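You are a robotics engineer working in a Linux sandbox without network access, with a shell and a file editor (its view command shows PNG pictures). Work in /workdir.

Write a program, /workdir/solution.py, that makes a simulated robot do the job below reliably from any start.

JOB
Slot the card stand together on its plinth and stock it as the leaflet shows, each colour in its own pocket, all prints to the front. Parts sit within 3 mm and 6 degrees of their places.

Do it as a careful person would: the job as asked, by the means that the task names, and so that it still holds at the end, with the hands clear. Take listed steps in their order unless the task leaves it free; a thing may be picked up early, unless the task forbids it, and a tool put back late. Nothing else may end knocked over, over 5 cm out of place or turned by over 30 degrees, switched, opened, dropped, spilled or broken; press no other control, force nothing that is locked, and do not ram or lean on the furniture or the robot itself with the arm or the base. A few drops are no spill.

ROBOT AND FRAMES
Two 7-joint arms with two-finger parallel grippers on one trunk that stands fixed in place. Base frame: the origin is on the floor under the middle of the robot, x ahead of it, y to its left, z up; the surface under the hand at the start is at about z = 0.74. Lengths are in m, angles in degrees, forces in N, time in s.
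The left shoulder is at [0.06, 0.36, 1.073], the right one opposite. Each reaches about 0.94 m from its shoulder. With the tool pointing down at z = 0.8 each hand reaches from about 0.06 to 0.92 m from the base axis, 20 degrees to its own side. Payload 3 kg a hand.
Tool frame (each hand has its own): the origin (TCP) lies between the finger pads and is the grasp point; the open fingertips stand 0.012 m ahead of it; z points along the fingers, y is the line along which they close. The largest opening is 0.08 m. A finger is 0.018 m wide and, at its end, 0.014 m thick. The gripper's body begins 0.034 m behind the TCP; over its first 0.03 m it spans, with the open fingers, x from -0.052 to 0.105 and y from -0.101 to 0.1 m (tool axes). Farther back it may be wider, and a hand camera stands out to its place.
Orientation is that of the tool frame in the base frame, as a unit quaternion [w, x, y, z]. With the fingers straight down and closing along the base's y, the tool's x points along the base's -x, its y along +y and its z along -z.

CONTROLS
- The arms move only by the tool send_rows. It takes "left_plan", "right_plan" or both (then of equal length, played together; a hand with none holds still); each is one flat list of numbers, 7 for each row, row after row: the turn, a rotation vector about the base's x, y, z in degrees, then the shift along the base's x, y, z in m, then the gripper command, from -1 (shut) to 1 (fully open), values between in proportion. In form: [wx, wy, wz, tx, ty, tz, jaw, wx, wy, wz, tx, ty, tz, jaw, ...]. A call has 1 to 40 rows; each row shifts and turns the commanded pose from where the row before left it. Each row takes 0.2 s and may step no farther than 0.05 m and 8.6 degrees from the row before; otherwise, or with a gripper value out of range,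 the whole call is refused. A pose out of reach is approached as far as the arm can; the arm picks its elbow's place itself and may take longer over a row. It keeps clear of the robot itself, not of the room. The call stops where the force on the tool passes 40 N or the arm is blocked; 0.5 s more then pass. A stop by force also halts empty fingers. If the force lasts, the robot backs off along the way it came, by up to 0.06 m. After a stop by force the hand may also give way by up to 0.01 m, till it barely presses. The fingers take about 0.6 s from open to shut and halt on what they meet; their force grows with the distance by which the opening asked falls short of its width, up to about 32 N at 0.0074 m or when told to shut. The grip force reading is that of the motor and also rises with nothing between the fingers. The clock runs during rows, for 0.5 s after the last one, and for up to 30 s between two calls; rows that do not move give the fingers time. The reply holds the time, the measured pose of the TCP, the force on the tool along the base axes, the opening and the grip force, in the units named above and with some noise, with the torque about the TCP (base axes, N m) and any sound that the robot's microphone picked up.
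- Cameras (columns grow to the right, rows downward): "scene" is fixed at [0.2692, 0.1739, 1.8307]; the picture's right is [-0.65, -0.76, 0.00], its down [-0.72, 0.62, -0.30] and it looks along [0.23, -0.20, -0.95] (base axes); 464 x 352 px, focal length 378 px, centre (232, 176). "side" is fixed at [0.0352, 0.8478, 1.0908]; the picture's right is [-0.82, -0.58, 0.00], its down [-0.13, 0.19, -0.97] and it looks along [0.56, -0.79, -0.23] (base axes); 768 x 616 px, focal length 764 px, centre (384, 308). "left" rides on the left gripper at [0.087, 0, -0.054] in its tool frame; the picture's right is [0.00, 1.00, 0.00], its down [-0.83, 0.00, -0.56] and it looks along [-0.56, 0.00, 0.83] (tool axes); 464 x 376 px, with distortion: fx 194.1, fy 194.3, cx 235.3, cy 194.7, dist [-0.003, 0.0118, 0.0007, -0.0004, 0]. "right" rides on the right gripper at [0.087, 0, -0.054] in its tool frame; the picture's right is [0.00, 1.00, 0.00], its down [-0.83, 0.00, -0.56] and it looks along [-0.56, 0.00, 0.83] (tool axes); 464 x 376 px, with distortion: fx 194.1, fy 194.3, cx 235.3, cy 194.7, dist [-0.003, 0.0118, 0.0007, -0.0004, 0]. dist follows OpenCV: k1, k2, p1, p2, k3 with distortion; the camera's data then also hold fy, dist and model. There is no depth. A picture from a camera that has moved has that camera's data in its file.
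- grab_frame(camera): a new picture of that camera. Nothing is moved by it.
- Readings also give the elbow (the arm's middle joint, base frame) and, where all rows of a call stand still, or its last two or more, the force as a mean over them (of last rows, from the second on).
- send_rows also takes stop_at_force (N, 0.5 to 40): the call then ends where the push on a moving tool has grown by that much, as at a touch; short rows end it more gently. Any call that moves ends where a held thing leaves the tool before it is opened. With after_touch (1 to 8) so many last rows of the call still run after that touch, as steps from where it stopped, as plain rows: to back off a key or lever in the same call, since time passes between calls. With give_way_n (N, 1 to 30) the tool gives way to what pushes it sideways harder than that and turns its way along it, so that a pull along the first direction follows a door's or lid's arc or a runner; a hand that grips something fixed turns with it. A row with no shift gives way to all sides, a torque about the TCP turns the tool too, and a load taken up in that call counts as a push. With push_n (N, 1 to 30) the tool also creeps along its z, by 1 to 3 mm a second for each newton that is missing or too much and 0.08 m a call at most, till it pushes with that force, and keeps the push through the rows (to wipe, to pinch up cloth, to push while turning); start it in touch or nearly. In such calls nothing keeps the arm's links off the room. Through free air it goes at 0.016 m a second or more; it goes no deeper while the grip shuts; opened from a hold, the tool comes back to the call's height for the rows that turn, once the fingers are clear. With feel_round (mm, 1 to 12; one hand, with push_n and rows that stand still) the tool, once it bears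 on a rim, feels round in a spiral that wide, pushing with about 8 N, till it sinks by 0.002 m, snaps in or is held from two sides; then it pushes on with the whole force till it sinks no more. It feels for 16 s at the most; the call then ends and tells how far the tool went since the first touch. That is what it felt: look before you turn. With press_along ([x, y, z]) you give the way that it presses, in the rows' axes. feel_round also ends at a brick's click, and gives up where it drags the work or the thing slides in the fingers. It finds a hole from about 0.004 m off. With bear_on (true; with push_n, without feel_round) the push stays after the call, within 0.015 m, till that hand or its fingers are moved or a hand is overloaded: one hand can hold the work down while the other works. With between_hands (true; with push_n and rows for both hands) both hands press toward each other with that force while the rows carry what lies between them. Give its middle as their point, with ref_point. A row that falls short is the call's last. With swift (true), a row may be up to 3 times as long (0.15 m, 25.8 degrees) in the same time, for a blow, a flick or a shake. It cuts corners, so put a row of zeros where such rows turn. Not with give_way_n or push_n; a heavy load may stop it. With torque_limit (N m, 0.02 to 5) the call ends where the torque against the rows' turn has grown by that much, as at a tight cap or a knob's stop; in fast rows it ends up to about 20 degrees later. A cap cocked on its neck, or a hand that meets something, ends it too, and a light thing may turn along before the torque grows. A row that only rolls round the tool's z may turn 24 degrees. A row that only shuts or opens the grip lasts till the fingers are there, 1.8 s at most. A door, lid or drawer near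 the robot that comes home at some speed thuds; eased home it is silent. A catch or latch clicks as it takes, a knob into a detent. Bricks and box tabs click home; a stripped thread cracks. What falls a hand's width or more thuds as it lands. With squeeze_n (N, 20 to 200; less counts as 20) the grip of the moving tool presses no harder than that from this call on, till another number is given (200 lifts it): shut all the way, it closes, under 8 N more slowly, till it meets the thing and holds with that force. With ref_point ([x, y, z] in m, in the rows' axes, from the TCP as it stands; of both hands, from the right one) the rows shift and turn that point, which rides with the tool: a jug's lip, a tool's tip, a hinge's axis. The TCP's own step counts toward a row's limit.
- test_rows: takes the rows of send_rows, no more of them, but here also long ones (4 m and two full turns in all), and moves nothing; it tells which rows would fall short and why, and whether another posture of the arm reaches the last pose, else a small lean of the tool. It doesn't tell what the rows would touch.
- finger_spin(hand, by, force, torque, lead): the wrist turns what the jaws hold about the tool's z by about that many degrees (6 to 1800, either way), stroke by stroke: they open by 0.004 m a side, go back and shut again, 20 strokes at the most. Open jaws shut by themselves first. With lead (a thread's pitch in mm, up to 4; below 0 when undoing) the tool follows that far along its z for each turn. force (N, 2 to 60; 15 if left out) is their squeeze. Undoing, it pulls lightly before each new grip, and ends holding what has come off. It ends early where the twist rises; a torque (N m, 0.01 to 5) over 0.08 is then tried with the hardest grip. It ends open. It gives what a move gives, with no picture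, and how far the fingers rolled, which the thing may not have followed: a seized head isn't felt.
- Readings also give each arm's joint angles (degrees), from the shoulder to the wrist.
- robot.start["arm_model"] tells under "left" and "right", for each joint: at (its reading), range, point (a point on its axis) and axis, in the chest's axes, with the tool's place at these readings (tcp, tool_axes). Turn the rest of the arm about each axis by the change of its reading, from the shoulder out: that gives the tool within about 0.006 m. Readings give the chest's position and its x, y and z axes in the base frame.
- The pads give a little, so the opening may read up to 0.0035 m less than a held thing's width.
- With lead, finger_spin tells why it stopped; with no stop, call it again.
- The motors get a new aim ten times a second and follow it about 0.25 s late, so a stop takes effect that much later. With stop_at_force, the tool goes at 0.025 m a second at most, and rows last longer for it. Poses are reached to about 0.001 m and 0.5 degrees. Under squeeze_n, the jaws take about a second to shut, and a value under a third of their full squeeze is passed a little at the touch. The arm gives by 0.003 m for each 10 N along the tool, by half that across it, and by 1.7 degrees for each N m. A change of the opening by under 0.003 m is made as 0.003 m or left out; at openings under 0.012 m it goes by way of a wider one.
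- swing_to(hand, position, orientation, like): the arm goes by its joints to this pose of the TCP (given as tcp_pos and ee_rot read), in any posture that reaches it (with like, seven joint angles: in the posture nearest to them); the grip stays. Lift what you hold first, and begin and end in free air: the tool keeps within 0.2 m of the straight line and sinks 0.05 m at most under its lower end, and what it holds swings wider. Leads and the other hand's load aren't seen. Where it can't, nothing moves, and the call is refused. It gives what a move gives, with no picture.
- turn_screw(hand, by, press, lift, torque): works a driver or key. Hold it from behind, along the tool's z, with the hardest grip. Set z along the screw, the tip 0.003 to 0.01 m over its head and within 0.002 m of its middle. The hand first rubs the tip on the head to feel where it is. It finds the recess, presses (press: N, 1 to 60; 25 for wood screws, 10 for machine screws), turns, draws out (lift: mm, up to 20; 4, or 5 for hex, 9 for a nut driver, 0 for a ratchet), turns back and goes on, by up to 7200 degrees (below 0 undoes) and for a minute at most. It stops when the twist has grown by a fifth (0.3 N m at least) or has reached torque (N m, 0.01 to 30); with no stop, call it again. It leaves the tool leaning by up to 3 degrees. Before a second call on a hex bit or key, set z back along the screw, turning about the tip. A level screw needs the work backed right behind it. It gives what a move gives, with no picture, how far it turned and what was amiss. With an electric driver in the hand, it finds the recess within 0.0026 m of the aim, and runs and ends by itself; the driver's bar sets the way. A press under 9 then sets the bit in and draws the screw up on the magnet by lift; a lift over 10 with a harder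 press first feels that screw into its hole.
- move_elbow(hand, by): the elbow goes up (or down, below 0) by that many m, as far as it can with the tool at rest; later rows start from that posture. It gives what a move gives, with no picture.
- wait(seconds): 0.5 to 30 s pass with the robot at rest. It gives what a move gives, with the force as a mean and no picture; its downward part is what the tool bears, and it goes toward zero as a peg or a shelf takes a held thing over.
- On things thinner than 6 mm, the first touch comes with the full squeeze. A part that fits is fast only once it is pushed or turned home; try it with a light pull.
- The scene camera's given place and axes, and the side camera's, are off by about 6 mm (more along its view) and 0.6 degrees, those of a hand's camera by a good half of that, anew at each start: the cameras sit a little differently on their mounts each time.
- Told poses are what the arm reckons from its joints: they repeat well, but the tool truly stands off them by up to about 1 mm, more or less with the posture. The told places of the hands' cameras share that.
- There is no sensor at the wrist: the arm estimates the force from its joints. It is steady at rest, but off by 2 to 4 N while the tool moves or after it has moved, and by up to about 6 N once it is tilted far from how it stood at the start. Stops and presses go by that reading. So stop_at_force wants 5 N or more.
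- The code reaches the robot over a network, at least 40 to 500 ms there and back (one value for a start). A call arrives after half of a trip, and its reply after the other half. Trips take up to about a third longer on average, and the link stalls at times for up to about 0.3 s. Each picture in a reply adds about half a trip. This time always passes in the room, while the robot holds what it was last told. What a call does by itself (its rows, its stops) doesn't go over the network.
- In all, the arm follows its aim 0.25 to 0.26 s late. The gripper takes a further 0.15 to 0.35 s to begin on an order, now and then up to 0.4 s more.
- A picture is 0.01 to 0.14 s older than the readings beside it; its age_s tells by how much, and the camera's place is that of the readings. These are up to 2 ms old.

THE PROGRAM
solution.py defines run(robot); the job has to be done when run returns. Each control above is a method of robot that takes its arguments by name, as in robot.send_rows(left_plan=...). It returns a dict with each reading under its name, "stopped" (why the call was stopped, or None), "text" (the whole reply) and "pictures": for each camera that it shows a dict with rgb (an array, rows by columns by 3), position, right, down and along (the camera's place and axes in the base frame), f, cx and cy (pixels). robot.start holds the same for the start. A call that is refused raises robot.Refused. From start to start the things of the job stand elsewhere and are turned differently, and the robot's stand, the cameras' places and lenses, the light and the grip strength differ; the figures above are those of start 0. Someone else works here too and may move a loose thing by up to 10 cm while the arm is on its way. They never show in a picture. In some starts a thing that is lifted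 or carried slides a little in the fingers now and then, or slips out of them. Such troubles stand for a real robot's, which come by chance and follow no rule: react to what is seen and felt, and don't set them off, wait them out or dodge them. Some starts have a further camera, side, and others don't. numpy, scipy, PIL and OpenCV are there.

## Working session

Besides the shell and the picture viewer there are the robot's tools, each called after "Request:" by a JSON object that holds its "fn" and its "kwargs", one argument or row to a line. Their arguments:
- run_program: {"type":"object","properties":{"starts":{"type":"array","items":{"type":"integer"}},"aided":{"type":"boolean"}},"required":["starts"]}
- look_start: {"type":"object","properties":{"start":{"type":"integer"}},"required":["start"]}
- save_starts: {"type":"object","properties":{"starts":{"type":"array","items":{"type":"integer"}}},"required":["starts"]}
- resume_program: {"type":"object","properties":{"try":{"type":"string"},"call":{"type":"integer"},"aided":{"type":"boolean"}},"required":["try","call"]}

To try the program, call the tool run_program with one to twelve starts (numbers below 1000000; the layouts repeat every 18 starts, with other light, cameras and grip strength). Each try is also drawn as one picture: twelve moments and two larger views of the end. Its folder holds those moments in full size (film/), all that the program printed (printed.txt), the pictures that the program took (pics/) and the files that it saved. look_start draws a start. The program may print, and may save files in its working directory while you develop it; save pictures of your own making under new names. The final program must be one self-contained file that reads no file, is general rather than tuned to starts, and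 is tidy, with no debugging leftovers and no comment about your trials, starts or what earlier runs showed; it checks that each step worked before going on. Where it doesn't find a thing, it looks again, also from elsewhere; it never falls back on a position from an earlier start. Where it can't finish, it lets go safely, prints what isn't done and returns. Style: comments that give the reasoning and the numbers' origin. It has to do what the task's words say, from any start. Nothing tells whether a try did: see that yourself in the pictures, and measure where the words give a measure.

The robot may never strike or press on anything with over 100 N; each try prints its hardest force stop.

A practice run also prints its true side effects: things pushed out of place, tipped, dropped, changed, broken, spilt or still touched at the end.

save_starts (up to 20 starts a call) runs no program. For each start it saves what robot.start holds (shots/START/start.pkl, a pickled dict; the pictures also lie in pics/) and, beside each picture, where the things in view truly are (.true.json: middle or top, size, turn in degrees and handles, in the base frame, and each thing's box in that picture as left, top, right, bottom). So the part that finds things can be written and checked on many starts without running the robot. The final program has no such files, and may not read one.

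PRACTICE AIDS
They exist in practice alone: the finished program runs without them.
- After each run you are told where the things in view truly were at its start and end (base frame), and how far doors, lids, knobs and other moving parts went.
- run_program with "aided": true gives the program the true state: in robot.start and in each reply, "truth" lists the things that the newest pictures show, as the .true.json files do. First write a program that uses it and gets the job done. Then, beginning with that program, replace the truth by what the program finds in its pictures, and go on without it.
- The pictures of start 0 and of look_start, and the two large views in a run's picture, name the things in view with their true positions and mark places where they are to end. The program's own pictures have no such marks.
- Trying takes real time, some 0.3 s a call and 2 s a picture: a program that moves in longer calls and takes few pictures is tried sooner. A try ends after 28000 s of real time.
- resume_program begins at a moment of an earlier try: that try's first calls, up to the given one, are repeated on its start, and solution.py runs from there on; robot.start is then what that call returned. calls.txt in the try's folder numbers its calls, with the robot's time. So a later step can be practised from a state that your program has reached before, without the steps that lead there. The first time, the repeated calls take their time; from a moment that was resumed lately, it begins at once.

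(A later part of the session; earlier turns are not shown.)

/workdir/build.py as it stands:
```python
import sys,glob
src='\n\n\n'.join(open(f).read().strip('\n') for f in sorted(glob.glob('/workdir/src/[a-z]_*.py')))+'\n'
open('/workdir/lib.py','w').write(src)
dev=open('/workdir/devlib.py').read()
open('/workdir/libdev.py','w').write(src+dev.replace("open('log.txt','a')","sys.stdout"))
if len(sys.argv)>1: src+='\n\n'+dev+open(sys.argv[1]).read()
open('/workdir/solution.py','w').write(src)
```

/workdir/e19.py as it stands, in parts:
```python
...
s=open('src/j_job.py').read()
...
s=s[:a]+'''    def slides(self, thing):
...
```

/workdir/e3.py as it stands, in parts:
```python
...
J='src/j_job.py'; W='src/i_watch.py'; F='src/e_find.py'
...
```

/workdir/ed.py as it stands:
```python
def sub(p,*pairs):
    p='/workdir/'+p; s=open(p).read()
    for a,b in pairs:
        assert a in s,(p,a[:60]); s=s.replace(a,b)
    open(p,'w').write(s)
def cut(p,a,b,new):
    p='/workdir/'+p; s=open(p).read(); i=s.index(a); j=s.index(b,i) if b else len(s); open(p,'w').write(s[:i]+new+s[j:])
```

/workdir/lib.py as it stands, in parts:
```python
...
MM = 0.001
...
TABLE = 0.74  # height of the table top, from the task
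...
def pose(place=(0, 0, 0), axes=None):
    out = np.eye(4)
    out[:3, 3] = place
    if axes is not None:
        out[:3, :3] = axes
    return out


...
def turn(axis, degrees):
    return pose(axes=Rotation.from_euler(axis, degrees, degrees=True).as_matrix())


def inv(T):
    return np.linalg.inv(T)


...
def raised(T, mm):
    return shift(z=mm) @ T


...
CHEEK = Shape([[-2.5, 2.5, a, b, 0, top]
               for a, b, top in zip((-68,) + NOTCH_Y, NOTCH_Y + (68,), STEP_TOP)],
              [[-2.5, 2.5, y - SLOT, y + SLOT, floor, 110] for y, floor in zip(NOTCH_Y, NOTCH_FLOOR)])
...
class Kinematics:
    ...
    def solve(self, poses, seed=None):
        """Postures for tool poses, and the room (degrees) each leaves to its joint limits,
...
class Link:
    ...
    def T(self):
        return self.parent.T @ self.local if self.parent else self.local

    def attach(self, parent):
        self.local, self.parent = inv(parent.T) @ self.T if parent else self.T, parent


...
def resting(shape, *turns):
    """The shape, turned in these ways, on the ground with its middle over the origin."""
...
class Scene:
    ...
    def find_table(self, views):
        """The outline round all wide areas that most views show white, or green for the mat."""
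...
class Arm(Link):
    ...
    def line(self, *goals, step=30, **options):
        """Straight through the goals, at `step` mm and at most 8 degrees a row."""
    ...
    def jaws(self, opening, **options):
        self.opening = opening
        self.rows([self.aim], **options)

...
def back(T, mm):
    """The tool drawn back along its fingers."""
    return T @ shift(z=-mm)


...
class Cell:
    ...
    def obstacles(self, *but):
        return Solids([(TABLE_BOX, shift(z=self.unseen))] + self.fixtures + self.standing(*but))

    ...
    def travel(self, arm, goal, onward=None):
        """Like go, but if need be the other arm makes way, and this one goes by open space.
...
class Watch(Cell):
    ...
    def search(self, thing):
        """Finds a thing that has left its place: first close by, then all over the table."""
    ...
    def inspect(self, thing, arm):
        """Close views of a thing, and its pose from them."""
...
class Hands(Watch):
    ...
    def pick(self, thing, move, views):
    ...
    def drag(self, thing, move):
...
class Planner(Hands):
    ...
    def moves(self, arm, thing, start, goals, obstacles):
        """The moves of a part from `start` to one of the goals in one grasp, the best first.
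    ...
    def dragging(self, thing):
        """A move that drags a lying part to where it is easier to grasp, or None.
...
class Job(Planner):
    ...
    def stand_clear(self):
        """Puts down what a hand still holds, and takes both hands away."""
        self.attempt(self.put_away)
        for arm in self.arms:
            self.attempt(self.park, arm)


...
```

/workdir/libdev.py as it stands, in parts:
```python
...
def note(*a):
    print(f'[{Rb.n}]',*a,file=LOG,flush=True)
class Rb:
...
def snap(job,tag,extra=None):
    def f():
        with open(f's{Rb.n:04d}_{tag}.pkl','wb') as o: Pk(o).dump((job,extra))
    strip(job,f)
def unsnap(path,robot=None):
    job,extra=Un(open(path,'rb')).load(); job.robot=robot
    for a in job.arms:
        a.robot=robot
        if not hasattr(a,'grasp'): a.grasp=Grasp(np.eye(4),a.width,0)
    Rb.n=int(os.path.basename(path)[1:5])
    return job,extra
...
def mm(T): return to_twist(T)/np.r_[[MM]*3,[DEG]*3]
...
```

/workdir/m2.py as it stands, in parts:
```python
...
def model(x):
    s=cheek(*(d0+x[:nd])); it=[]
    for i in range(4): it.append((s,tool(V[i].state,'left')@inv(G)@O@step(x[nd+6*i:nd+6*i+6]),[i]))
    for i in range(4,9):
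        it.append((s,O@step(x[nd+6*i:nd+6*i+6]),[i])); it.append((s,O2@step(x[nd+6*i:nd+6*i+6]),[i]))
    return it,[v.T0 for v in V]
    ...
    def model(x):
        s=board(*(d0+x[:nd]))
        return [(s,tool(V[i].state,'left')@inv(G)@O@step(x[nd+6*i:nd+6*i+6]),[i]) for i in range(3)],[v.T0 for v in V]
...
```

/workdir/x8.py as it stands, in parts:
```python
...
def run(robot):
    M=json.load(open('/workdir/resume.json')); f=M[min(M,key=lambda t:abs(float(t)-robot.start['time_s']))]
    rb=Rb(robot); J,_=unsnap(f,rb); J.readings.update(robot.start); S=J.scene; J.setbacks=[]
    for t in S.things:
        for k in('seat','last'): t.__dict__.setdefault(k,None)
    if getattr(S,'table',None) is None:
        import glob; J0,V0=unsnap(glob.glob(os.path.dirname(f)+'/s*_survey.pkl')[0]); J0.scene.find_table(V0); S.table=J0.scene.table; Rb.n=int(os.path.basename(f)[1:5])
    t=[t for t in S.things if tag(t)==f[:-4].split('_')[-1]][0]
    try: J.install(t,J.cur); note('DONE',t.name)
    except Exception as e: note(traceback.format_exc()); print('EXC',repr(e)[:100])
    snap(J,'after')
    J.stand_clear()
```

```bash
cd /workdir; cat src/e_find.py
```

```text
# ---------------------------------------------------------------- finding things by their colours

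def merits(*wanted, worth=1.0, **special):
    """What a pixel of each kind says for a surface of the wanted kinds. The ground speaks against
    it; the colour of some other thing says nothing, since that thing may stand in front."""
    table = dict.fromkeys(NAMES, 0.0)
    table.update(white=-1, pale=-0.7, brown=-1, mat=-1, other=-0.5, dark=-0.3)
    if "brown" in wanted or "white" in wanted:
        table.update(wood=-0.3)
    if "wood" in wanted or "white" in wanted:
        table.update(pale=worth / 2)  # overexposed wood, or white in warm light
    table.update(dict.fromkeys(wanted, worth), **special)
    return tuple(table.values())


def only(kind, worth=1.0):
    return tuple(worth * (name == kind) for name in NAMES)


class Pattern:
    """Surface points with their area normals, and the merits that hold at each."""

    def __init__(self, *patches):
        self.points = np.concatenate([p for p, _, _ in patches]).astype(np.float32)
        self.normals = np.concatenate([n for _, n, _ in patches]).astype(np.float32)
        self.tables = tuple(dict.fromkeys(table for _, _, table in patches))
        self.layer = np.concatenate([np.full(len(p), self.tables.index(table)) for p, _, table in patches])


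def pattern_of(thing, pitch):
    points, normals = thing.shape.skin(pitch)
    if thing.colour == "white":  # the table is white too, so it counts in full only on darker ground
        return Pattern((points, normals, merits("white", worth=0.2, print=1)))
    if thing.shape is SIGN:  # shadows are dark too, but do not end where it does
        margin = Shape([[-46, 46, -1, 1, -11, 55]], [[-39, 39, -1, 1, -4, 48]]).skin(pitch)
        return Pattern((points, normals, merits("dark", white=-0.5)), (*margin, only("dark", -0.7)))
    if thing.shape is not PACK:
        return Pattern((points, normals, merits(thing.colour)))
    # The label is 64 x 86 mm, white with flowers in the pack's colour. White counts for it only
    # where the colour frames it ("print"), or the table would be taken for a label.
    front = normals[:, 1] < 0
    label = front & (abs(points[:, 0]) < 32 * MM) & (abs(points[:, 2]) < 43 * MM)
    tables = (merits(thing.colour, print=-0.2), merits(thing.colour, print=0.6, white=-0.5, pale=-0.4),
              merits(thing.colour, worth=0.5, print=1, white=-0.1, pale=-0.1, brown=-0.6))
    return Pattern(*[(points[part], normals[part], table)
                     for part, table in zip((~front, front & ~label, label), tables)])


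def flat_patch(boxes, pitch, table, cut=()):
    """The face y = 0 of boxes on the leaflet, given as [x0, x1, z0, z1] in mm."""
    points, normals = Shape(*[[[a, b, 0, 1, c, d] for a, b, c, d in rows] for rows in (boxes, cut)]).skin(pitch)
    front = normals[:, 1] < 0
    return points[front], normals[front], table


def leaflet_pattern():
    """The bottom row of the leaflet: the finished stand on the left, the map on the right."""
    plan, cells, stand = [63, 141, 11, 80], [70, 133, 29, 69], [-122, -82, 22, 68]
    return Pattern(flat_patch([plan], 7, merits("wood", worth=2), [cells]),
                   flat_patch([cells], 7, merits(*PACK_COLOURS, worth=3)),
                   flat_patch([stand], 10, merits(*PACK_COLOURS, "wood", "teal", "dark", "mat", "brown")),
                   flat_patch([[-200, 200, 5, 90]], 16, merits("white", worth=0.3), [plan, [-140, -65, 5, 90]]))


def rack_pattern(parts):
    """The base's bare rim, and the top 20 mm of each part, which its neighbours do not hide."""
    points, normals = RACK.skin(16)
    rim = (normals[:, 2] > 0) & ((abs(points[:, 0]) > 0.1) | (points[:, 1] < -0.1))
    patches = [(points[rim], normals[rim], merits("brown"))]
    for part in parts:
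        points, normals = part.shape.skin(20)
        top = points[:, 2] > part.shape.high[2] - (60 if part.shape is CHEEK else 20) * MM
        patches.append((put(part.local, points[top]), normals[top] @ part.local[:3, :3].T, merits(part.colour)))
    return Pattern(*patches)


class Evidence:
    """Views in which the robot and the things already known no longer count."""

    def __init__(self, views, known=(), colour=None):
        self.views, self.kinds, self.maps = views, [], {}
        for view in views:
            kinds, robot = view.kinds.copy(), view.cover(view.robot)
            dark = self._dark_patches(view) if colour == "dark" else np.zeros_like(robot)
            kinds[view.shows("dark") & (colour == "dark")] = NAMES.index("other")
            kinds[dark] = NAMES.index("dark")
            # The sign may lie on the plinth or lean on the front board; on all else, dark is shadow.
            order = {PLINTH: 0, BOARDS[0]: 2, SIGN: 3}
            for thing in sorted(known, key=lambda thing: order.get(thing.shape, 1)):
                covered = view.cover(Solids([(thing.shape.hull, thing.T)]))
                own = view.shows(thing.colour, "white", "pale", "other", "dark") | (thing.shape is LEAFLET)
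                kinds[covered & own] = HIDDEN
                if thing.shape in (PLINTH, BOARDS[0]):
                    kinds[covered & dark] = NAMES.index("dark")
            if colour in PACK_COLOURS:
                framed = self._framed((kinds == NAMES.index(colour)) & ~robot)
                kinds[framed & ~view.shows(*PACK_COLOURS, "mat")] = NAMES.index("print")
            elif colour == "white":
                framed = self._framed(view.shows("mat")) | self._framed(view.shows("brown"))
                kinds[framed & view.shows("white", "pale") & (kinds != HIDDEN)] = NAMES.index("print")
            kinds[robot] = HIDDEN
            self.kinds.append(kinds)

    @staticmethod
    def _dark_patches(view):
        """Dark areas that could be the sign: no thin shadows, and nothing far wider than it ever looks."""
        def tidied(mask, operation, size):
            return cv2.morphologyEx(np.uint8(mask), operation, np.ones((size, size))) > 0

        dark = view.shows("dark", "white") & (view.rgb.max(2) < GLEAM)
        dark = tidied(tidied(dark, cv2.MORPH_OPEN, 3), cv2.MORPH_CLOSE, 7)  # that fills the lettering in
        count, patches = cv2.connectedComponents(np.uint8(dark))
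        return dark & (np.bincount(patches.ravel(), minlength=count) < 6000)[patches]

    @staticmethod
    def _framed(mask):
        """The convex hulls of the mask's patches, with gaps of up to 6 pixels bridged."""
        framed = np.zeros(mask.shape, np.uint8)
        count, patches = cv2.connectedComponents(cv2.dilate(np.uint8(mask), np.ones((7, 7))))
        for i in np.nonzero(np.bincount(patches[mask], minlength=count) > 40)[0]:
            cv2.fillConvexPoly(framed, cv2.convexHull(cv2.findNonZero(np.uint8(mask & (patches == i)))), 1)
        return framed > 0

    def match(self, pattern, poses, blur):
        """For each pose, the area (m2) that bears the pattern out, less the area against it."""
        key = pattern.tables, blur
        if key not in self.maps:
            self.maps.clear()  # they are large, so only the latest are kept
            self.maps[key] = [np.stack([cv2.GaussianBlur(np.float32(table)[kinds], (0, 0), blur)
                                        for table in pattern.tables]) for kinds in self.kinds]
        gain = np.zeros(len(poses))
        for view, layers in zip(self.views, self.maps[key]):
            C = (view.base.T @ poses).astype(np.float32)
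            points = C[:, :3, :3] @ pattern.points.T + C[:, :3, 3:]
            facing = -((C[:, :3, :3] @ pattern.normals.T) * points).sum(1) / np.sqrt((points ** 2).sum(1))
            depth = np.maximum(points[:, 2], 0.01)
            u, v = [(points[:, a] / depth * view.focal[a] + view.centre[a] + 0.5).astype(np.int32) for a in (0, 1)]
            inside = (u >= 0) & (u < view.size[0]) & (v >= 0) & (v < view.size[1]) & (facing > 0)
            gain += (layers[pattern.layer, v * inside, u * inside] * facing * inside).sum(1)
        return gain

    def share(self, pattern, T):
        """Of the area that says something, the net share for the pattern; and that area per view."""
        either = copy.copy(pattern)
        either.tables = tuple(tuple(map(abs, table)) for table in pattern.tables)
        area = self.match(either, T[None], 0.7)[0]
        return self.match(pattern, T[None], 0.7)[0] / max(area, 1e-9), area / len(self.views)

    def likely_places(self, colours, region, height, count):
        """Places in the region ((x0, x1), (y0, y1)) where most views show one of the colours."""
        lattice = np.insert(grid(region, 0.015), 2, height, axis=2)
        places = lattice.reshape(-1, 3)
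        heat, sights = np.zeros(len(places)), np.full(len(places), 1.5)  # one view alone proves little
        for view, kinds in zip(self.views, self.kinds):
            masks = np.stack([np.isin(kinds, [NAMES.index(c) for c in colours]), kinds != HIDDEN], 2)
            found = cv2.remap(cv2.GaussianBlur(np.float32(masks), (0, 0), 7),
                              np.float32(view.project(lattice)), None, cv2.INTER_NEAREST)
            heat += np.sqrt(found[..., 0].ravel())
            sights += found[..., 1].ravel()
        return places[np.argsort(-heat / sights)[:count]]

    def climb(self, pattern, poses, wander, blurs, keep, loose=None, ceiling=0):
        """The best few of the poses, each moved by trial and error to where it matches best.
        `wander` is the spread of the first trials, about the base axes. A `loose` shape rests
        with its lowest corner between the table and the ceiling (m) over it."""
        random = np.random.default_rng(0)
        for blur in blurs:
            gain = np.concatenate([self.match(pattern, poses[i:i + 1000], blur) for i in range(0, len(poses), 1000)])
            poses = poses[np.argsort(-gain)[:keep]]
            for shrink in (1, 0.8, 0.6, 0.5):
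                moves = from_twist(random.normal(size=(len(poses), 16, 6)) * wander * shrink * blur / blurs[0]
                                   * (random.random((len(poses), 16, 6)) < 0.6) * (np.arange(16) > 0)[:, None])
                trials = np.repeat(poses[:, None], 16, 1)
                trials[..., :3, :3] = moves[..., :3, :3] @ trials[..., :3, :3]
                trials[..., :3, 3] += moves[..., :3, 3]
                if loose:
                    foot = (trials[..., 2, :3] @ loose.corners.T).min(-1) + trials[..., 2, 3] - TABLE
                    trials[..., 2, 3] += np.clip(foot, 0, ceiling) - foot
                gain = self.match(pattern, trials.reshape(-1, 4, 4), blur).reshape(-1, 16)
                poses = trials[np.arange(len(poses)), gain.argmax(1)]
            keep = max(keep // 2, 2)
        return poses[np.argsort(-gain.max(1))]


def grid(region, pitch):
    return np.stack(np.meshgrid(*[np.arange(a, b, pitch) for a, b in region]), -1)


def every_way(places, rests, yaws):
    """Poses for all places, ways to rest (poses over a place on the ground) and yaws."""
    turned = np.array([turn("z", yaw) @ rest for rest in rests for yaw in yaws])
    poses = np.tile(turned, (len(places), 1, 1, 1))
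    poses[..., :2, 3] += places[:, None, :2]
    poses[..., 2, 3] += TABLE
    return poses.reshape(-1, 4, 4)


def resting(shape, *turns):
    """The shape, turned in these ways, on the ground with its middle over the origin."""
    out = []
    for T in turns:
        corners = put(T, shape.corners)
        out.append(pose(-np.r_[put(T, shape.middle)[:2], corners[:, 2].min()]) @ T)
    return out


class Scene:
    """All things of the job, with their poses as far as they are known."""

    REGION = ((0.2, 0.92), (-0.66, 0.62))  # the table within the arms' reach

    def __init__(self):
        self.plinth = Thing("plinth", PLINTH, "wood")
        self.leaflet = Thing("leaflet", LEAFLET, "white")
        self.rack, self.tray = Thing("rack", RACK, "brown"), Thing("tray", TRAY, "brown")
        self.cheeks = [Thing(f"cheek {i + 1}", CHEEK, "wood") for i in range(2)]
        self.boards = [Thing(f"board {i + 1}", shape, colour)
                       for i, (shape, colour) in enumerate(zip(BOARDS, ("teal", "white", "white", "teal")))]
        self.sign = Thing("price sign", SIGN, "dark")
        self.shelves = [Thing(f"shelf {i + 1}", SHELF, "wood") for i in range(3)]
        self.packs = [Thing(f"{colour} pack", PACK, colour) for colour in PACK_COLOURS]
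        self.racked = [self.sign, *self.boards, *self.cheeks]  # as the rack holds them
        self.things = [self.plinth, self.leaflet, self.rack, self.tray, *self.racked, *self.shelves, *self.packs]
        self.table = None  # its outline

    def known(self, *but):
        return [thing for thing in self.things if thing.local is not None and thing not in but]

    def family(self, thing):
        """The thing and all that rides on it."""
        return [part for part in self.known() if thing in part.chain]

    def find_plinth(self, views):
        evidence, plinth = Evidence(views, self.known(self.plinth)), self.plinth
        places = evidence.likely_places(["wood", "pale"], self.REGION, TABLE + 0.016, 150)
        starts = every_way(places, resting(PLINTH, np.eye(4)), range(-180, 0, 30))
        best = evidence.climb(pattern_of(plinth, 16), starts, spread((12, 12, 0), (0, 0, 8)), (5, 2.5, 1.2), 8)[0]
        if evidence.share(pattern_of(plinth, 16), best)[0] < 0.5:
            return False
        # Its outline is nearly square; only the slots tell which side is the front.
        trials = []
        for yaw in (0, 90, 180, 270):
            plinth.local = best @ turn("z", yaw)
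            sight = fit(views, [plinth], {plinth: spread((8, 8, 0), (0, 0, 5))}, self.known(), (6, 4, 3, 2))
            trials.append((sight[plinth][0], yaw, plinth.local))
        plinth.local = max(trials)[2]
        return True

    def find_base(self, base, views):
        """Looks for the plinth or the rack, with what is on it, within 0.12 m of where it was."""
        before, family, patches = base.T, self.family(base), []
        for part in family:
            T, (points, normals) = inv(before) @ part.T, part.shape.skin(18)
            # The parts hide one another, so the colour of any of them will do.
            patches.append((put(T, points), normals @ T[:3, :3].T, merits(part.colour, white=0, pale=0)))
        starts = every_way(grid(before[:2, 3:] + [-0.12, 0.13], 0.02).reshape(-1, 2), resting(base.shape, np.eye(4)),
                           heading(before) + np.arange(-36, 37, 12))
        rough = Evidence(views, self.known(*family)).climb(
            Pattern(*patches), starts, spread((8, 8, 0), (0, 0, 5)), (5, 2.5, 1.2), 8)[0]
        trials = [(0.55, before)]
        # A fit may take one rim of a 5 mm edge for the other, so it is begun from either side too.
        for base.local in (before, rough, rough @ shift(y=4), rough @ shift(y=-4)):
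            sight = fit(views, family, {base: spread((8, 8, 0), (0, 0, 4))}, self.known(), (6, 4, 3, 2, 1.5))
            trials.append((share_of(sight.values()), base.local))
        base.local = max(trials, key=lambda trial: trial[0])[1]
        return base.local is not before

    def find_leaflet(self, views):
        evidence, pattern = Evidence(views, self.known(self.leaflet)), leaflet_pattern()
        # It stands on a ledge 4 mm high; the starts have the map's middle over their place.
        lean = turn("x", -30)
        rest = pose(-put(lean, np.array([102, 0, 45]) * MM) * [1, 1, 0] + [0, 0, 4 * MM]) @ lean
        places = evidence.likely_places(PACK_COLOURS + ("wood",), ((0.55, 1.05), (-0.6, 0.5)), TABLE + 0.043, 400)
        starts = every_way(places, [rest], (-110, -90, -70))
        for _ in range(4):
            best = evidence.climb(pattern, starts, spread((6, 6, 0), (0, 0, 2.5)), (3, 2, 1, 0.7), 12)[0]
            colours = self._map_colours(evidence, best).sum(0)
            # A pack that stands there looks much like the map, but has one colour only.
            if evidence.share(pattern, best)[0] > 0.5 and (colours > 0.03 * colours.sum()).sum() >= 4:
                self.leaflet.local = best
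                return True
            starts = starts[np.linalg.norm(starts[:, :2, 3] - best[:2, 3], axis=1) > 0.05]
        return False

    @staticmethod
    def _map_colours(evidence, leaflet):
        """How much of each pack colour (columns) shows in each of the map's cells (rows)."""
        areas = np.zeros((6, 6))
        for (i, (x, z)), (j, colour) in itertools.product(enumerate(MAP_CELLS), enumerate(PACK_COLOURS)):
            cell = Pattern(flat_patch([[x - 11, x + 11, z - 3, z + 3]], 3, only(colour)))
            areas[i, j] = evidence.match(cell, leaflet[None], 0.7)[0]
        return areas

    def read_map(self, views):
        """The packs in the order of the map's cells, or None if the views leave a doubt."""
        areas = self._map_colours(Evidence(views, self.known(self.leaflet)), self.leaflet.T)
        order = areas.argmax(1)
        clear = len(set(order)) == 6 and (areas.max(1) > 0.6 * areas.sum(1)).all()
        return [self.packs[j] for j in order] if clear else None

    def find_rack(self, views):
        evidence, rack = Evidence(views, self.known(self.rack, *self.racked)), self.rack
        for i, part in enumerate(self.racked):  # 45 mm apart, the cheeks' tall ends to the right
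            part.parent, part.local = rack, shift(0, 45 * (i - 3), 8) @ turn("z", -90 * (part.shape is CHEEK))
        pattern = rack_pattern(self.racked)
        # Floor and carpet share its colours, so every place is tried.
        starts = every_way(grid(self.REGION, 0.025).reshape(-1, 2), resting(RACK, np.eye(4)), range(-150, -29, 15))
        rack.local = evidence.climb(pattern, starts, spread((10, 10, 0), (0, 0, 5)), (5, 3, 1.5, 0.7), 16)[0]
        shown = [rack, *self.racked]
        sight = fit(views, shown, {rack: spread((5, 5, 1), (0, 0, 2))}, self.known(), (4, 3, 2, 1.5))
        found = np.median([share for share, _ in sight.values()]) > 0.5
        if not found:
            for thing in shown:
                thing.local, thing.parent = None, None
        return found

    def find_tray(self, views):
        evidence, pattern = Evidence(views, self.known(self.tray)), pattern_of(self.tray, 22)
        # The floor is brown too, so the search keeps to where the shelves and packs lie.
        middle = np.median([thing.T[:2, 3] for thing in self.shelves + self.packs if thing.local is not None], 0)
        places = evidence.likely_places(["brown"], middle[:, None] + [-0.15, 0.15], TABLE + 0.008, 150)
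        starts = every_way(places, resting(TRAY, np.eye(4)), range(-180, 0, 30))
        self.tray.local = evidence.climb(pattern, starts, spread((15, 15, 0), (0, 0, 6)), (6, 3, 1.5), 8)[0]
        fit(views, [self.tray], {self.tray: spread((10, 10, 0), (0, 0, 3))}, self.known(), (8, 5, 3, 2))

    def find_table(self, views):
        """The outline round all wide areas that most views show white, or green for the mat."""
        lattice = np.insert(grid(self.REGION, 0.015), 2, TABLE, axis=2)
        bare, counts = [NAMES.index(name) for name in ("white", "pale", "mat")], 0
        for view, kinds in zip(views, Evidence(views, self.known()).kinds):
            masks = np.float32(np.stack([np.isin(kinds, bare), kinds != HIDDEN], 2))
            counts += cv2.remap(masks, np.float32(view.project(lattice)), None, cv2.INTER_NEAREST)
        # It takes three views at the least, and patches of 0.075 m each way.
        top = cv2.morphologyEx(np.uint8(counts[..., 0] >= 0.75 * (counts[..., 1] + 1)), cv2.MORPH_OPEN,
                               np.ones((5, 5)), borderValue=0)
        bases = [put(base.T, base.shape.corners) for base in (self.tray, self.rack, self.plinth)]
        self.table = cv2.convexHull(np.float32(np.concatenate([lattice[top > 0], *bases])[:, :2]))

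    def on_table(self, points):
        """How far inside the table's outline the points lie."""
        return np.array([cv2.pointPolygonTest(self.table, (x, y), True) for x, y, _ in points.tolist()])

    def on_tray(self, points):
        """How far inside the tray's edge the points lie."""
        return np.min(TRAY.high[:2] - abs(put(inv(self.tray.T), points)[..., :2]), -1)

    def find_loose(self, thing, views, region=REGION, heights=(0.02, 0.06)):
        """Looks for a part that stands, leans or lies in the region, with its middle near one of
        these heights over the table; says whether it is there."""
        others, shape = self.known(thing, self.tray, self.rack), thing.shape
        across = "y" if shape is CHEEK else "x"
        leans = (0, 90, -90, 30, -30, 60, -60) if thing in self.racked else (0, 90, -90)
        rests = resting(shape, *[turn(across, lean) for lean in leans], *[turn("y", 90)] * (shape is PACK))
        coarse, fine, middle = pattern_of(thing, 16), pattern_of(thing, 7), pose(shape.middle)
        ceiling, before = max(heights) - 0.044, (thing.local, thing.parent)
        for _ in range(3):
            evidence, starts = Evidence(views, others, thing.colour), []
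            for height in heights:
                places = evidence.likely_places([thing.colour, "print"][thing.colour == "white":], region,
                                                TABLE + height, 35 + 215 * (shape is SIGN))  # much is dark
                poses = every_way(places, rests, range(0, 360, 20))
                poses[:, 2, 3] += np.clip(TABLE + height - (poses @ middle)[:, 2, 3], 4 * MM, ceiling - 8 * MM)
                starts.append(poses)
            rough = evidence.climb(coarse, np.concatenate(starts), spread((7, 7, 3), (5, 5, 9)), (4, 3), 24,
                                   shape, ceiling)[:6]
            both_ways = np.concatenate([rough, rough @ middle @ turn("z", 180) @ inv(middle)])
            thing.parent = None
            thing.local = evidence.climb(fine, both_ways, spread(2.5, 3), (2, 1.3, 0.7), 6, shape, ceiling)[0]
            edges, count = fit(views, [thing], {thing: spread(4, 5)}, self.known(), (3, 2, 1.5, 1.5))[thing]
            # In its true pose a part bears out well over half of its area and of its edges.
            if evidence.share(fine, thing.T)[0] > 0.4 and edges > 0.5 and count > 25:
                return True
            others.append(copy.copy(thing))  # something else of that colour: look past it
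        thing.local, thing.parent = before
        return False

    def colour_fits(self, thing, views):
        """Edges alone can be found in wood grain too; this asks whether the colour is there."""
        if thing.shape is SIGN:
            return self._darkness(thing, views) > (0.6 if thing.parent else 0.3)  # lying, it mirrors the lamps
        evidence = Evidence(views, self.known(thing, self.tray, self.rack), thing.colour)
        return evidence.share(pattern_of(thing, 7), thing.T)[0] > -0.3

    def read_print(self, pack, views):
        """Turns a pack's frame so that its print is on the right face and the right way up,
        as far as the views show that."""
        if self._label(pack, views, 12.2) > self._label(pack, views, -12.2):
            pack.local, pack.read = pack.local @ turn("z", 180), False
        top, bottom = [self._writing(pack, views, end) for end in (1, -1)]
        if not pack.read and abs(top - bottom) > 0.028 and max(top, bottom) >= 0.05:
            pack.local, pack.read = pack.local @ turn("y", 180 * (bottom > top)), True

    def orient(self, part, views):
        """Turns the frame of the sign or a board, whose outline is the same any way round, so that
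        its price or its notches are where they show. Of equally good ways it takes the one nearest
        to how the part stood before."""
        if part.shape is SIGN:
            faces = [[[x, -2.7, z + up] for up in (0, 11) for z in (26, 29) for x in range(-26, 27, 2)]]
        else:
            faces = [[[side * x, y, z] for x in (CHEEK_X, CHEEK_X - 10) for side in (1, -1) for z in (2, 4, 6, 8)]
                     for y in (-2.7, 2.7)]
        before, middle, trials = part.local, pose(part.shape.middle), []
        earlier = part.T if part.last is None else part.last
        for flip in [np.eye(4)] + [turn(axis, 180) for axis in "xyz"]:
            part.local = before @ middle @ flip @ inv(middle)
            alike = (part.T * earlier)[:3, :3].sum(0) @ [0.005, 0, 0.01]
            trials.append((self._contrast(part, faces, views) + alike, part.local))
        part.local = max(trials, key=lambda trial: trial[0])[1]

    def _contrast(self, part, faces, views):
        """How much the first half of a face's marks differs from the second. The price makes that
        0.3 or more, and a plain face under 0.1; unseen counts as 0.15."""
        found = []
        for marks, view in itertools.product(faces, views):
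            colours, seen, sharpness = self._colours(part, marks, view)
            both = seen.reshape(2, -1).all(0)
            if sharpness > 0.3 and both.mean() > 0.4:
                first, second = colours.reshape(2, -1, 3)[:, both].mean(1)
                found.append(abs(first - second).sum() / (first + second).sum())
        return max(found, default=0.15)

    def _colours(self, thing, marks, view):
        """The colours at marks (mm) on a part's front or back, which of them are in sight, and how
        many pixels a mm makes there, as the mean of both ways across the face."""
        marks = np.array(marks) * MM
        sight = put(inv(thing.T), view.eye) - marks.mean(0)
        facing = max(sight[1] * np.sign(marks[0, 1]), 0) / np.linalg.norm(sight)
        marks = put(thing.T, marks)
        at, hidden = view.project(marks), solids_of(self.known(thing)).hide(marks, view.eye)
        seen = (at > 2).all(1) & (at < np.array(view.size) - 3).all(1) & ~hidden & ~view.robot.hide(marks, view.eye)
        colours = cv2.remap(view.rgb, np.float32(at[None]), None, cv2.INTER_LINEAR)[0] / view.cast + 1
        return colours, seen, view.focal[0] * MM / np.linalg.norm(sight) * np.sqrt(facing)

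    def _darkness(self, sign, views):
        """The share of the sign's faces in sight that is dark."""
        dark = []
        for y, view in itertools.product((-2.7, 2.7), views):
            marks = [[x, y, z] for x in range(-30, 31, 6) for z in range(4, 41, 4)]
            colours, seen, sharpness = self._colours(sign, marks, view)
            dark += list(colours[seen & (sharpness > 0.25)].max(1) < GLEAM)
        return sum(dark) / max(len(dark), 1)

    def _label(self, pack, views, y):
        """How much the views speak for a label on this face. In any light, the least of red, green
        and blue is over 0.8 of the greatest on a label, and under 0.7 on plain card."""
        marks, votes = [[x, y, z] for x in range(-26, 27, 13) for z in range(-36, 37, 12)], 0
        for colours, seen, sharpness in (self._colours(pack, marks, view) for view in views):
            if seen.sum() >= 8 and sharpness > 0.35:
                paleness = np.percentile(colours[seen].min(1) / colours[seen].max(1), 60)
                votes += np.clip(paleness - 0.75, -0.1, 0.1) * sharpness ** 2
        return votes

    def _writing(self, pack, views, end):
        """How much darker the label is 34 mm from its middle than just above and below. The greeting
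        makes that 0.08 to 0.3 at the top; beside the stems it is 0.02 at most. Unseen counts as 0.05."""
        marks = [[x, -12.2, end * z] for z in (25.5, 32.5, 35, 40.5) for x in np.r_[-18:-8:1.5, 9:19:1.5]]
        best = 0.55, 0.05
        for colours, seen, sharpness in (self._colours(pack, marks, view) for view in views):
            if seen.all() and sharpness > best[0]:
                rows = colours.reshape(4, -1).mean(1)
                best = sharpness, 1 - rows[1:3].sum() / rows[::3].sum()
        return best[1]
```

```bash
cd /workdir; cat > x9.py <<'EOF'
import json,glob
def topple(J,t,arm,place,yaw):
    S=J.scene; V=J.inspect(t,arm); m=[m for m in J.moves(arm,t,t.T,[raised(t.T,100)],J.obstacles(t))][0]
    J.pick(t,m,V)
    ax='y' if t.shape is CHEEK else 'x'
    best=None
    for a in (30,-30):
      for y in (yaw,yaw+180):
        G=pose([*place,TABLE+.003])@turn('z',y)@resting(t.shape,turn(ax,a))[0]
        r=arm.model.solve(G@inv(t.local))[1][0]
        if best is None or r>best[0]: best=(r,G)
    G=best[1]; T=G@inv(t.local)
    J.travel(arm,raised(T,40),T); arm.line(T); arm.jaws(60); t.attach(None); arm.line(back(arm.aim,70)); J.search(t)
def trydrag(J,t,arm,want):
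    J.inspect(t,arm); old=J.ease
    J.ease=lambda thing,shifts,obs: np.array([100*np.exp(-np.linalg.norm(s[:2,3]-np.array(want)*MM)/.05) for s in shifts])
    m=J.dragging(t); del J.ease
    if m is None: note('NODRAG'); return
    b=t.T; J.drag(t,m); J.inspect(t,m.arm); note('DRAGGED',t.name,(t.T@pose(t.shape.middle)-b@pose(t.shape.middle))[:3,3]*1e3,'off',mm(inv(m.goal)@t.T))
def run(robot):
    f='/workdir/runs/038_start85/s0167_adv_cheek2.pkl'
    rb=Rb(robot); J,_=unsnap(f,rb); J.readings.update(robot.start); S=J.scene; J.setbacks=[]
    J0,V0=unsnap(glob.glob(os.path.dirname(f)+'/s*_survey.pkl')[0]); J0.scene.find_table(V0); S.table=J0.scene.table; Rb.n=167
    for a in J.arms: a.aim=a.tool
    try:
        J.search(S.cheeks[1])
        for t,arm,place,yaw,wants in ((S.cheeks[1],J.right,(.40,-.45),0,[(0,-60),(-40,40)]),(S.boards[1],J.left,(.32,.09),90,[(0,40),(20,-30)])):
            topple(J,t,arm,place,yaw)
            for w in wants: trydrag(J,t,arm,w)
        t=[p for p in S.packs if p.colour=='pink'][0]
        trydrag(J,t,J.right,(0,-60))
    except Exception as e: note(traceback.format_exc()); print('EXC',repr(e)[:100])
    snap(J,'after')
    J.stand_clear()
EOF
python build.py x9.py
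```

```text
(no output)
```

Request:
{"fn": "resume_program", "kwargs": {
  "try": "038_start85",
  "call": 164
}}

```text
start 85: the program ran to its end; ended at 344 s after 19 calls; force stops 0; side effects: none; picture: runs/040_start85/film.png
truly, at the start (base frame, m): card stand plinth middle [0.516, 0.065, 0.748], turned -90.0 degrees; price sign middle [0.387, 0.319, 0.77], turned -77.0 degrees; low cross board middle [0.431, 0.329, 0.777], turned -77.0 degrees; cross board middle [0.475, 0.339, 0.792], turned -77.0 degrees; cross board middle [0.519, 0.349, 0.792], turned -77.0 degrees; tall cross board middle [0.563, 0.359, 0.797], turned -77.0 degrees; stepped cheek middle [0.607, 0.369, 0.802], turned -77.0 degrees; stepped cheek middle [0.65, 0.378, 0.802], turned -77.0 degrees; pocket shelf middle [0.304, -0.164, 0.774], turned -97.0 degrees; pocket shelf middle [0.404, -0.21, 0.778], turned -90.0 degrees; pocket shelf middle [0.463, -0.21, 0.778], turned -90.0 degrees; note card pack middle [0.598, -0.399, 0.752], turned -133.0 degrees; note card pack middle [0.701, -0.143, 0.768], turned -89.0 degrees; note card pack middle [0.522, -0.266, 0.798], turned -90.0 degrees; note card pack middle [0.733, -0.25, 0.79], turned 60.0 degrees; note card pack middle [0.578, -0.154, 0.798], turned -90.0 degrees
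truly, at the end (base frame, m): card stand plinth middle [0.516, 0.065, 0.748], turned -90.0 degrees; price sign middle [0.387, 0.319, 0.77], turned -77.0 degrees; low cross board middle [0.431, 0.329, 0.777], turned -77.0 degrees; cross board middle [0.475, 0.339, 0.792], turned -77.0 degrees; cross board middle [0.519, 0.349, 0.792], turned -77.0 degrees; tall cross board middle [0.563, 0.359, 0.797], turned -77.0 degrees; stepped cheek middle [0.527, -0.005, 0.799], turned 0.0 degrees; stepped cheek middle [0.65, 0.379, 0.802], turned -78.0 degrees; pocket shelf middle [0.304, -0.164, 0.774], turned -97.0 degrees; pocket shelf middle [0.404, -0.21, 0.778], turned -90.0 degrees; pocket shelf middle [0.463, -0.21, 0.778], turned -90.0 degrees; note card pack middle [0.598, -0.399, 0.752], turned -133.0 degrees; note card pack middle [0.701, -0.143, 0.768], turned -89.0 degrees; note card pack middle [0.522, -0.266, 0.798], turned -90.0 degrees; note card pack middle [0.733, -0.25, 0.79], turned 60.0 degrees; note card pack middle [0.578, -0.154, 0.798], turned -90.0 degrees
EXC IndexError('list index out of range')
```

```bash
cd /workdir; python - <<'EOF'
from ed import *
sub('x9.py',("((S.cheeks[1],J.right,(.40,-.45),0,[(0,-60),(-40,40)]),(S.boards[1],J.left,(.32,.09),90,[(0,40),(20,-30)]))","((S.cheeks[1],J.left,(.35,.09),0,[(0,-40),(0,40)]),(S.boards[1],J.left,(.69,.06),90,[(0,40),(0,-40)]))"))
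EOF
python build.py x9.py
```

```text
(no output)
```

Request:
{"fn": "resume_program", "kwargs": {
  "try": "038_start85",
  "call": 164
}}

```text
start 85: the program ran to its end; ended at 632 s after 168 calls; force stops 0; side effects: none; picture: runs/041_start85/film.png
truly, at the start (base frame, m): card stand plinth middle [0.516, 0.065, 0.748], turned -90.0 degrees; price sign middle [0.387, 0.319, 0.77], turned -77.0 degrees; low cross board middle [0.431, 0.329, 0.777], turned -77.0 degrees; cross board middle [0.475, 0.339, 0.792], turned -77.0 degrees; cross board middle [0.519, 0.349, 0.792], turned -77.0 degrees; tall cross board middle [0.563, 0.359, 0.797], turned -77.0 degrees; stepped cheek middle [0.607, 0.369, 0.802], turned -77.0 degrees; stepped cheek middle [0.65, 0.378, 0.802], turned -77.0 degrees; pocket shelf middle [0.304, -0.164, 0.774], turned -97.0 degrees; pocket shelf middle [0.404, -0.21, 0.778], turned -90.0 degrees; pocket shelf middle [0.463, -0.21, 0.778], turned -90.0 degrees; note card pack middle [0.598, -0.399, 0.752], turned -133.0 degrees; note card pack middle [0.701, -0.143, 0.768], turned -89.0 degrees; note card pack middle [0.522, -0.266, 0.798], turned -90.0 degrees; note card pack middle [0.733, -0.25, 0.79], turned 60.0 degrees; note card pack middle [0.578, -0.154, 0.798], turned -90.0 degrees
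truly, at the end (base frame, m): card stand plinth middle [0.516, 0.065, 0.748], turned -90.0 degrees; price sign middle [0.387, 0.319, 0.77], turned -77.0 degrees; low cross board middle [0.431, 0.329, 0.777], turned -77.0 degrees; cross board middle [0.69, 0.058, 0.742], turned -89.0 degrees; cross board middle [0.519, 0.349, 0.792], turned -77.0 degrees; tall cross board middle [0.563, 0.359, 0.797], turned -77.0 degrees; stepped cheek middle [0.527, -0.005, 0.799], turned 0.0 degrees; stepped cheek middle [0.371, 0.094, 0.742], turned -96.0 degrees; pocket shelf middle [0.304, -0.164, 0.774], turned -97.0 degrees; pocket shelf middle [0.404, -0.21, 0.778], turned -90.0 degrees; pocket shelf middle [0.463, -0.21, 0.778], turned -90.0 degrees; note card pack middle [0.598, -0.399, 0.752], turned -133.0 degrees; note card pack middle [0.701, -0.143, 0.768], turned -89.0 degrees; note card pack middle [0.522, -0.266, 0.798], turned -90.0 degrees; note card pack middle [0.733, -0.25, 0.79], turned 60.0 degrees; note card pack middle [0.578, -0.154, 0.798], turned -90.0 degrees
EXC Trouble('the fingers missed the board 2')
```

```bash
cd /workdir; grep -v "fit \|swing" runs/041_start85/log.txt | cut -c1-200 | tail -95
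```

```text
[185]    send_ l 8 {'stop_at_force': 9} t 338.2 [657.3 345.3 834. ] F [1.1, 0.6, 0.9] gap 23.3 
[186]    send_ l 1 {'squeeze_n': 200} t 339.4 [657.1 345.4 833.8] F [1.1, 0.8, 0.9] gap 5.1 
[187]    send_ l 5  t 341.1 [656.9 345.4 874.3] F [1.5, 1.1, -0.5] gap 5.1 
[188]    send_ l 3  t 342.6 [656.7 345.1 963.6] F [0.5, 0.7, -0.1] gap 5.1 
[190]    send_ l 4  t 345.9 [365.2  54.8 857.6] F [-1.1, 0.8, -0.1] gap 5.1 
[191]    send_ l 2  t 347.0 [365.5  54.1 818.1] F [-2.0, -0.2, 0.5] gap 5.1 
[192]    send_ l 1  t 348.6 [365.3  54.4 818. ] F [-1.7, -0.4, 0.5] gap 59.4 
[193]    send_ l 3  t 350.1 [400.5  54.6 878.7] F [-1.8, -0.3, -0.2] gap 59.4 
[193]   SEARCH cheek 2
[194]    send_ l 2  t 351.5 [400.7  54.6 933.3] F [-1.7, -1.1, -0.9] gap 59.4 
[203]    FIND cheek 2 True (array([367.83,  82.99, 744.07]), array([ 1.  , -0.  ,  0.01]))
[203]   inspect cheek 2 left
[208]    send_ l 1  t 383.2 [401.   59.9 866.2] F [-0.2, 1.4, -0.4] gap 79.4 
[211]   DRAG cheek 2 right [  6.95 -39.39   0.  ]
[216]    send_ r 1  t 402.5 [349.9  70.4 812. ] F [-1.3, 1.0, 0.1] gap 80.1 
[218]    send_ r 1  t 404.4 [350.   70.2 812. ] F [-1.2, 1.0, -0.2] gap 0.0 
[219]    send_ r 2  t 405.4 [349.9  70.1 777.5] F [-1.3, -1.0, -1.8] gap 0.0 
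[220]    send_ r 14 {'stop_at_force': 9} t 408.7 [350.4  70.6 757.4] F [-1.5, -1.2, 2.0] gap 0.0 stopped in row 13 (right hand): the force on the tool changed by as much as was asked; the commanded po
[221]    send_ r 8  t 411.0 [356.9  31.  757.7] F [-1.0, 1.1, 0.5] gap 0.0 
[222]    send_ r 4  t 412.5 [356.7  31.2 812.4] F [-1.5, -0.4, 0.4] gap 0.0 
[222]   inspect cheek 2 right
[224]    send_ r 1  t 416.1 [407.6  20.7 866. ] F [-0.4, -1.8, -1.3] gap 79.9 
[227]   SEARCH cheek 2
[228]    send_ r 2  t 421.8 [335.9 -15.6 911.2] F [-1.2, 0.0, 0.5] gap 79.9 
[234]    FIND cheek 2 True (array([367.78,  83.23, 744.05]), array([ 1.  , -0.  ,  0.01]))
[238] DRAGGED cheek 2 [-0.36 -1.09 -0.04] off [ -0.03 -37.23 -11.29   0.09  -0.01   0.  ]
[238]   inspect cheek 2 left
[243]   DRAG cheek 2 right [ 6.95 39.39  0.  ]
[246]    send_ r 1  t 462.1 [208.6  75.4 802. ] F [0.1, -1.4, 1.0] gap 79.9 
[248]    send_ r 1  t 465.7 [350.3  70.4 811.8] F [-0.4, -0.6, -0.1] gap 79.9 
[250]    send_ r 1  t 468.0 [350.4  70.4 811.9] F [-1.0, -0.8, 0.0] gap 0.0 
[251]    send_ r 2  t 469.1 [350.5  71.2 777.4] F [-1.2, -0.8, 1.6] gap 0.0 
[252]    send_ r 14 {'stop_at_force': 9} t 472.4 [350.4  71.3 757.2] F [-1.7, -0.5, 1.0] gap 0.0 stopped in row 13 (right hand): the force on the tool changed by as much as was asked; the commanded po
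[253]    send_ r 8  t 474.7 [357.7 110.3 757.1] F [-2.6, -1.8, 0.6] gap 0.0 
[254]    send_ r 4  t 476.2 [357.7 109.8 811.6] F [-0.7, -1.6, -0.1] gap 0.0 
[254]   inspect cheek 2 right
[256]    send_ r 1  t 479.6 [408.7  99.8 866.3] F [0.6, -0.7, -0.4] gap 80.1 
[259]   SEARCH cheek 2
[263]    send_ r 2  t 489.8 [336.5  62.4 911.5] F [-0.2, 0.5, -1.2] gap 80.1 
[269]    FIND cheek 2 True (array([370.48,  95.03, 744.01]), array([ 1.  , -0.01,  0.01]))
[276] DRAGGED cheek 2 [1.19 9.64 0.17] off [ 0.18 30.35 -2.59  0.17 -0.01  0.  ]
[276]   inspect board 2 left
[278]   pick board 2 left cost 1.2 w 5 open 23 at [ 0.  0. 77.] dir [ 0.  0. -1.] lean [-0. -0. -1.]
[281]    send_ l 1  t 528.1 [474.6 339.9 880.5] F [0.3, 0.0, 1.8] gap 22.4 
[282]    send_ l 1  t 528.9 [473.7 340.  865.9] F [-0.9, 1.0, 0.5] gap 22.4 
[283]    send_ l 9 {'stop_at_force': 9} t 531.4 [474.3 340.  826.1] F [0.9, 0.3, 2.3] gap 22.4 
[284]    send_ l 1 {'squeeze_n': 200} t 532.6 [474.2 340.  825.7] F [1.0, -0.5, 1.6] gap 5.1 
[285]    send_ l 5  t 534.3 [474.1 340.  866. ] F [-0.1, -0.5, 0.4] gap 5.1 
[286]    send_ l 4  t 535.9 [474.2 340.6 996. ] F [1.0, 0.4, 1.3] gap 5.1 
[288]    send_ l 2  t 539.3 [673.8  59.7 810.9] F [3.0, -1.3, 0.9] gap 5.1 
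[289]    send_ l 1  t 541.0 [673.8  59.8 810.4] F [2.9, -1.1, 1.8] gap 60.3 
[290]    send_ l 3  t 542.2 [638.5  59.3 871.3] F [1.2, -1.4, 0.9] gap 60.3 
[290]   SEARCH board 2
[291]    send_ l 2  t 543.6 [638.1  59.9 925.7] F [3.9, 0.0, 0.4] gap 60.3 
[294]    send_ r 4  t 550.1 [213.3  86.2 907.1] F [0.0, -1.8, 1.0] gap 80.1 
[300]    FIND board 2 True (array([690.08,  58.15, 746.38]), array([ 0.01,  1.  , -0.04]))
[300]     contrast 0.12
[300]     contrast 0.0
[300]     contrast 0.0
[300]     contrast 0.12
[300]   inspect board 2 left
[305]    send_ l 1  t 572.4 [676.5  89.3 878.5] F [0.9, -0.2, 0.3] gap 80.1 
[308]   SEARCH board 2
[309]    send_ l 1  t 577.6 [625.4  45.1 892.7] F [1.7, -1.1, 0.0] gap 80.1 
[318]    FIND board 2 True (array([690.13,  57.02, 748.28]), array([ 0.  , -0.99, -0.11]))
[318]     contrast 0.11
[318]     contrast 0.0
[318]     contrast 0.0
[318]     contrast 0.11
[323]    send_ l 1  t 607.7 [691.5  59.3 881.2] F [-0.4, 1.3, 1.1] gap 80.1 
[326]     contrast 0.02
[326]     contrast 0.01
[326]     contrast 0.01
[326]     contrast 0.02
[326]   DRAG board 2 left [-6.95 39.39  0.  ]
[329]    send_ l 1  t 619.6 [685.   54.3 825. ] F [1.4, 0.4, 2.0] gap 0.0 
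[330]    send_ l 2  t 620.6 [685.7  53.7 789.7] F [0.4, 0.8, 1.9] gap 0.0 
[331]    send_ l 14 {'stop_at_force': 9} t 624.1 [685.3  53.8 762.9] F [0.9, 0.2, 1.9] gap 0.0 
[332]    send_ l 1  t 625.0 [684.9  54.3 770.1] F [0.2, -0.1, 0.5] gap 0.0 
[332] TROUBLE in drag : the fingers missed the board 2
[332] Traceback (most recent call last):
  File "solution.py", line 2641, in run
    for w in wants: trydrag(J,t,arm,w)
                    ~~~~~~~^^^^^^^^^^^
  File "solution.py", line 2631, in trydrag
    b=t.T; J.drag(t,m); J.inspect(t,m.arm); note('DRAGGED',t.name,(t.T@pose(t.shape.middle)-b@pose(t.shape.middle))[:3,3]*1e3,'off',mm(inv(m.goal)@t.T))
           ~~~~~~^^^^^
  File "solution.py", line 2567, in g
    try: r=f(s,*a,**k)
           ~^^^^^^^^^^
  File "solution.py", line 2000, in drag
    raise Trouble(f"the fingers missed the {thing.name}")
<run_path>.Trouble: the fingers missed the board 2

[333]    send_ l 1  t 625.9 [684.7  54.3 794.1] F [1.7, -0.4, 0.1] gap 0.0 
```

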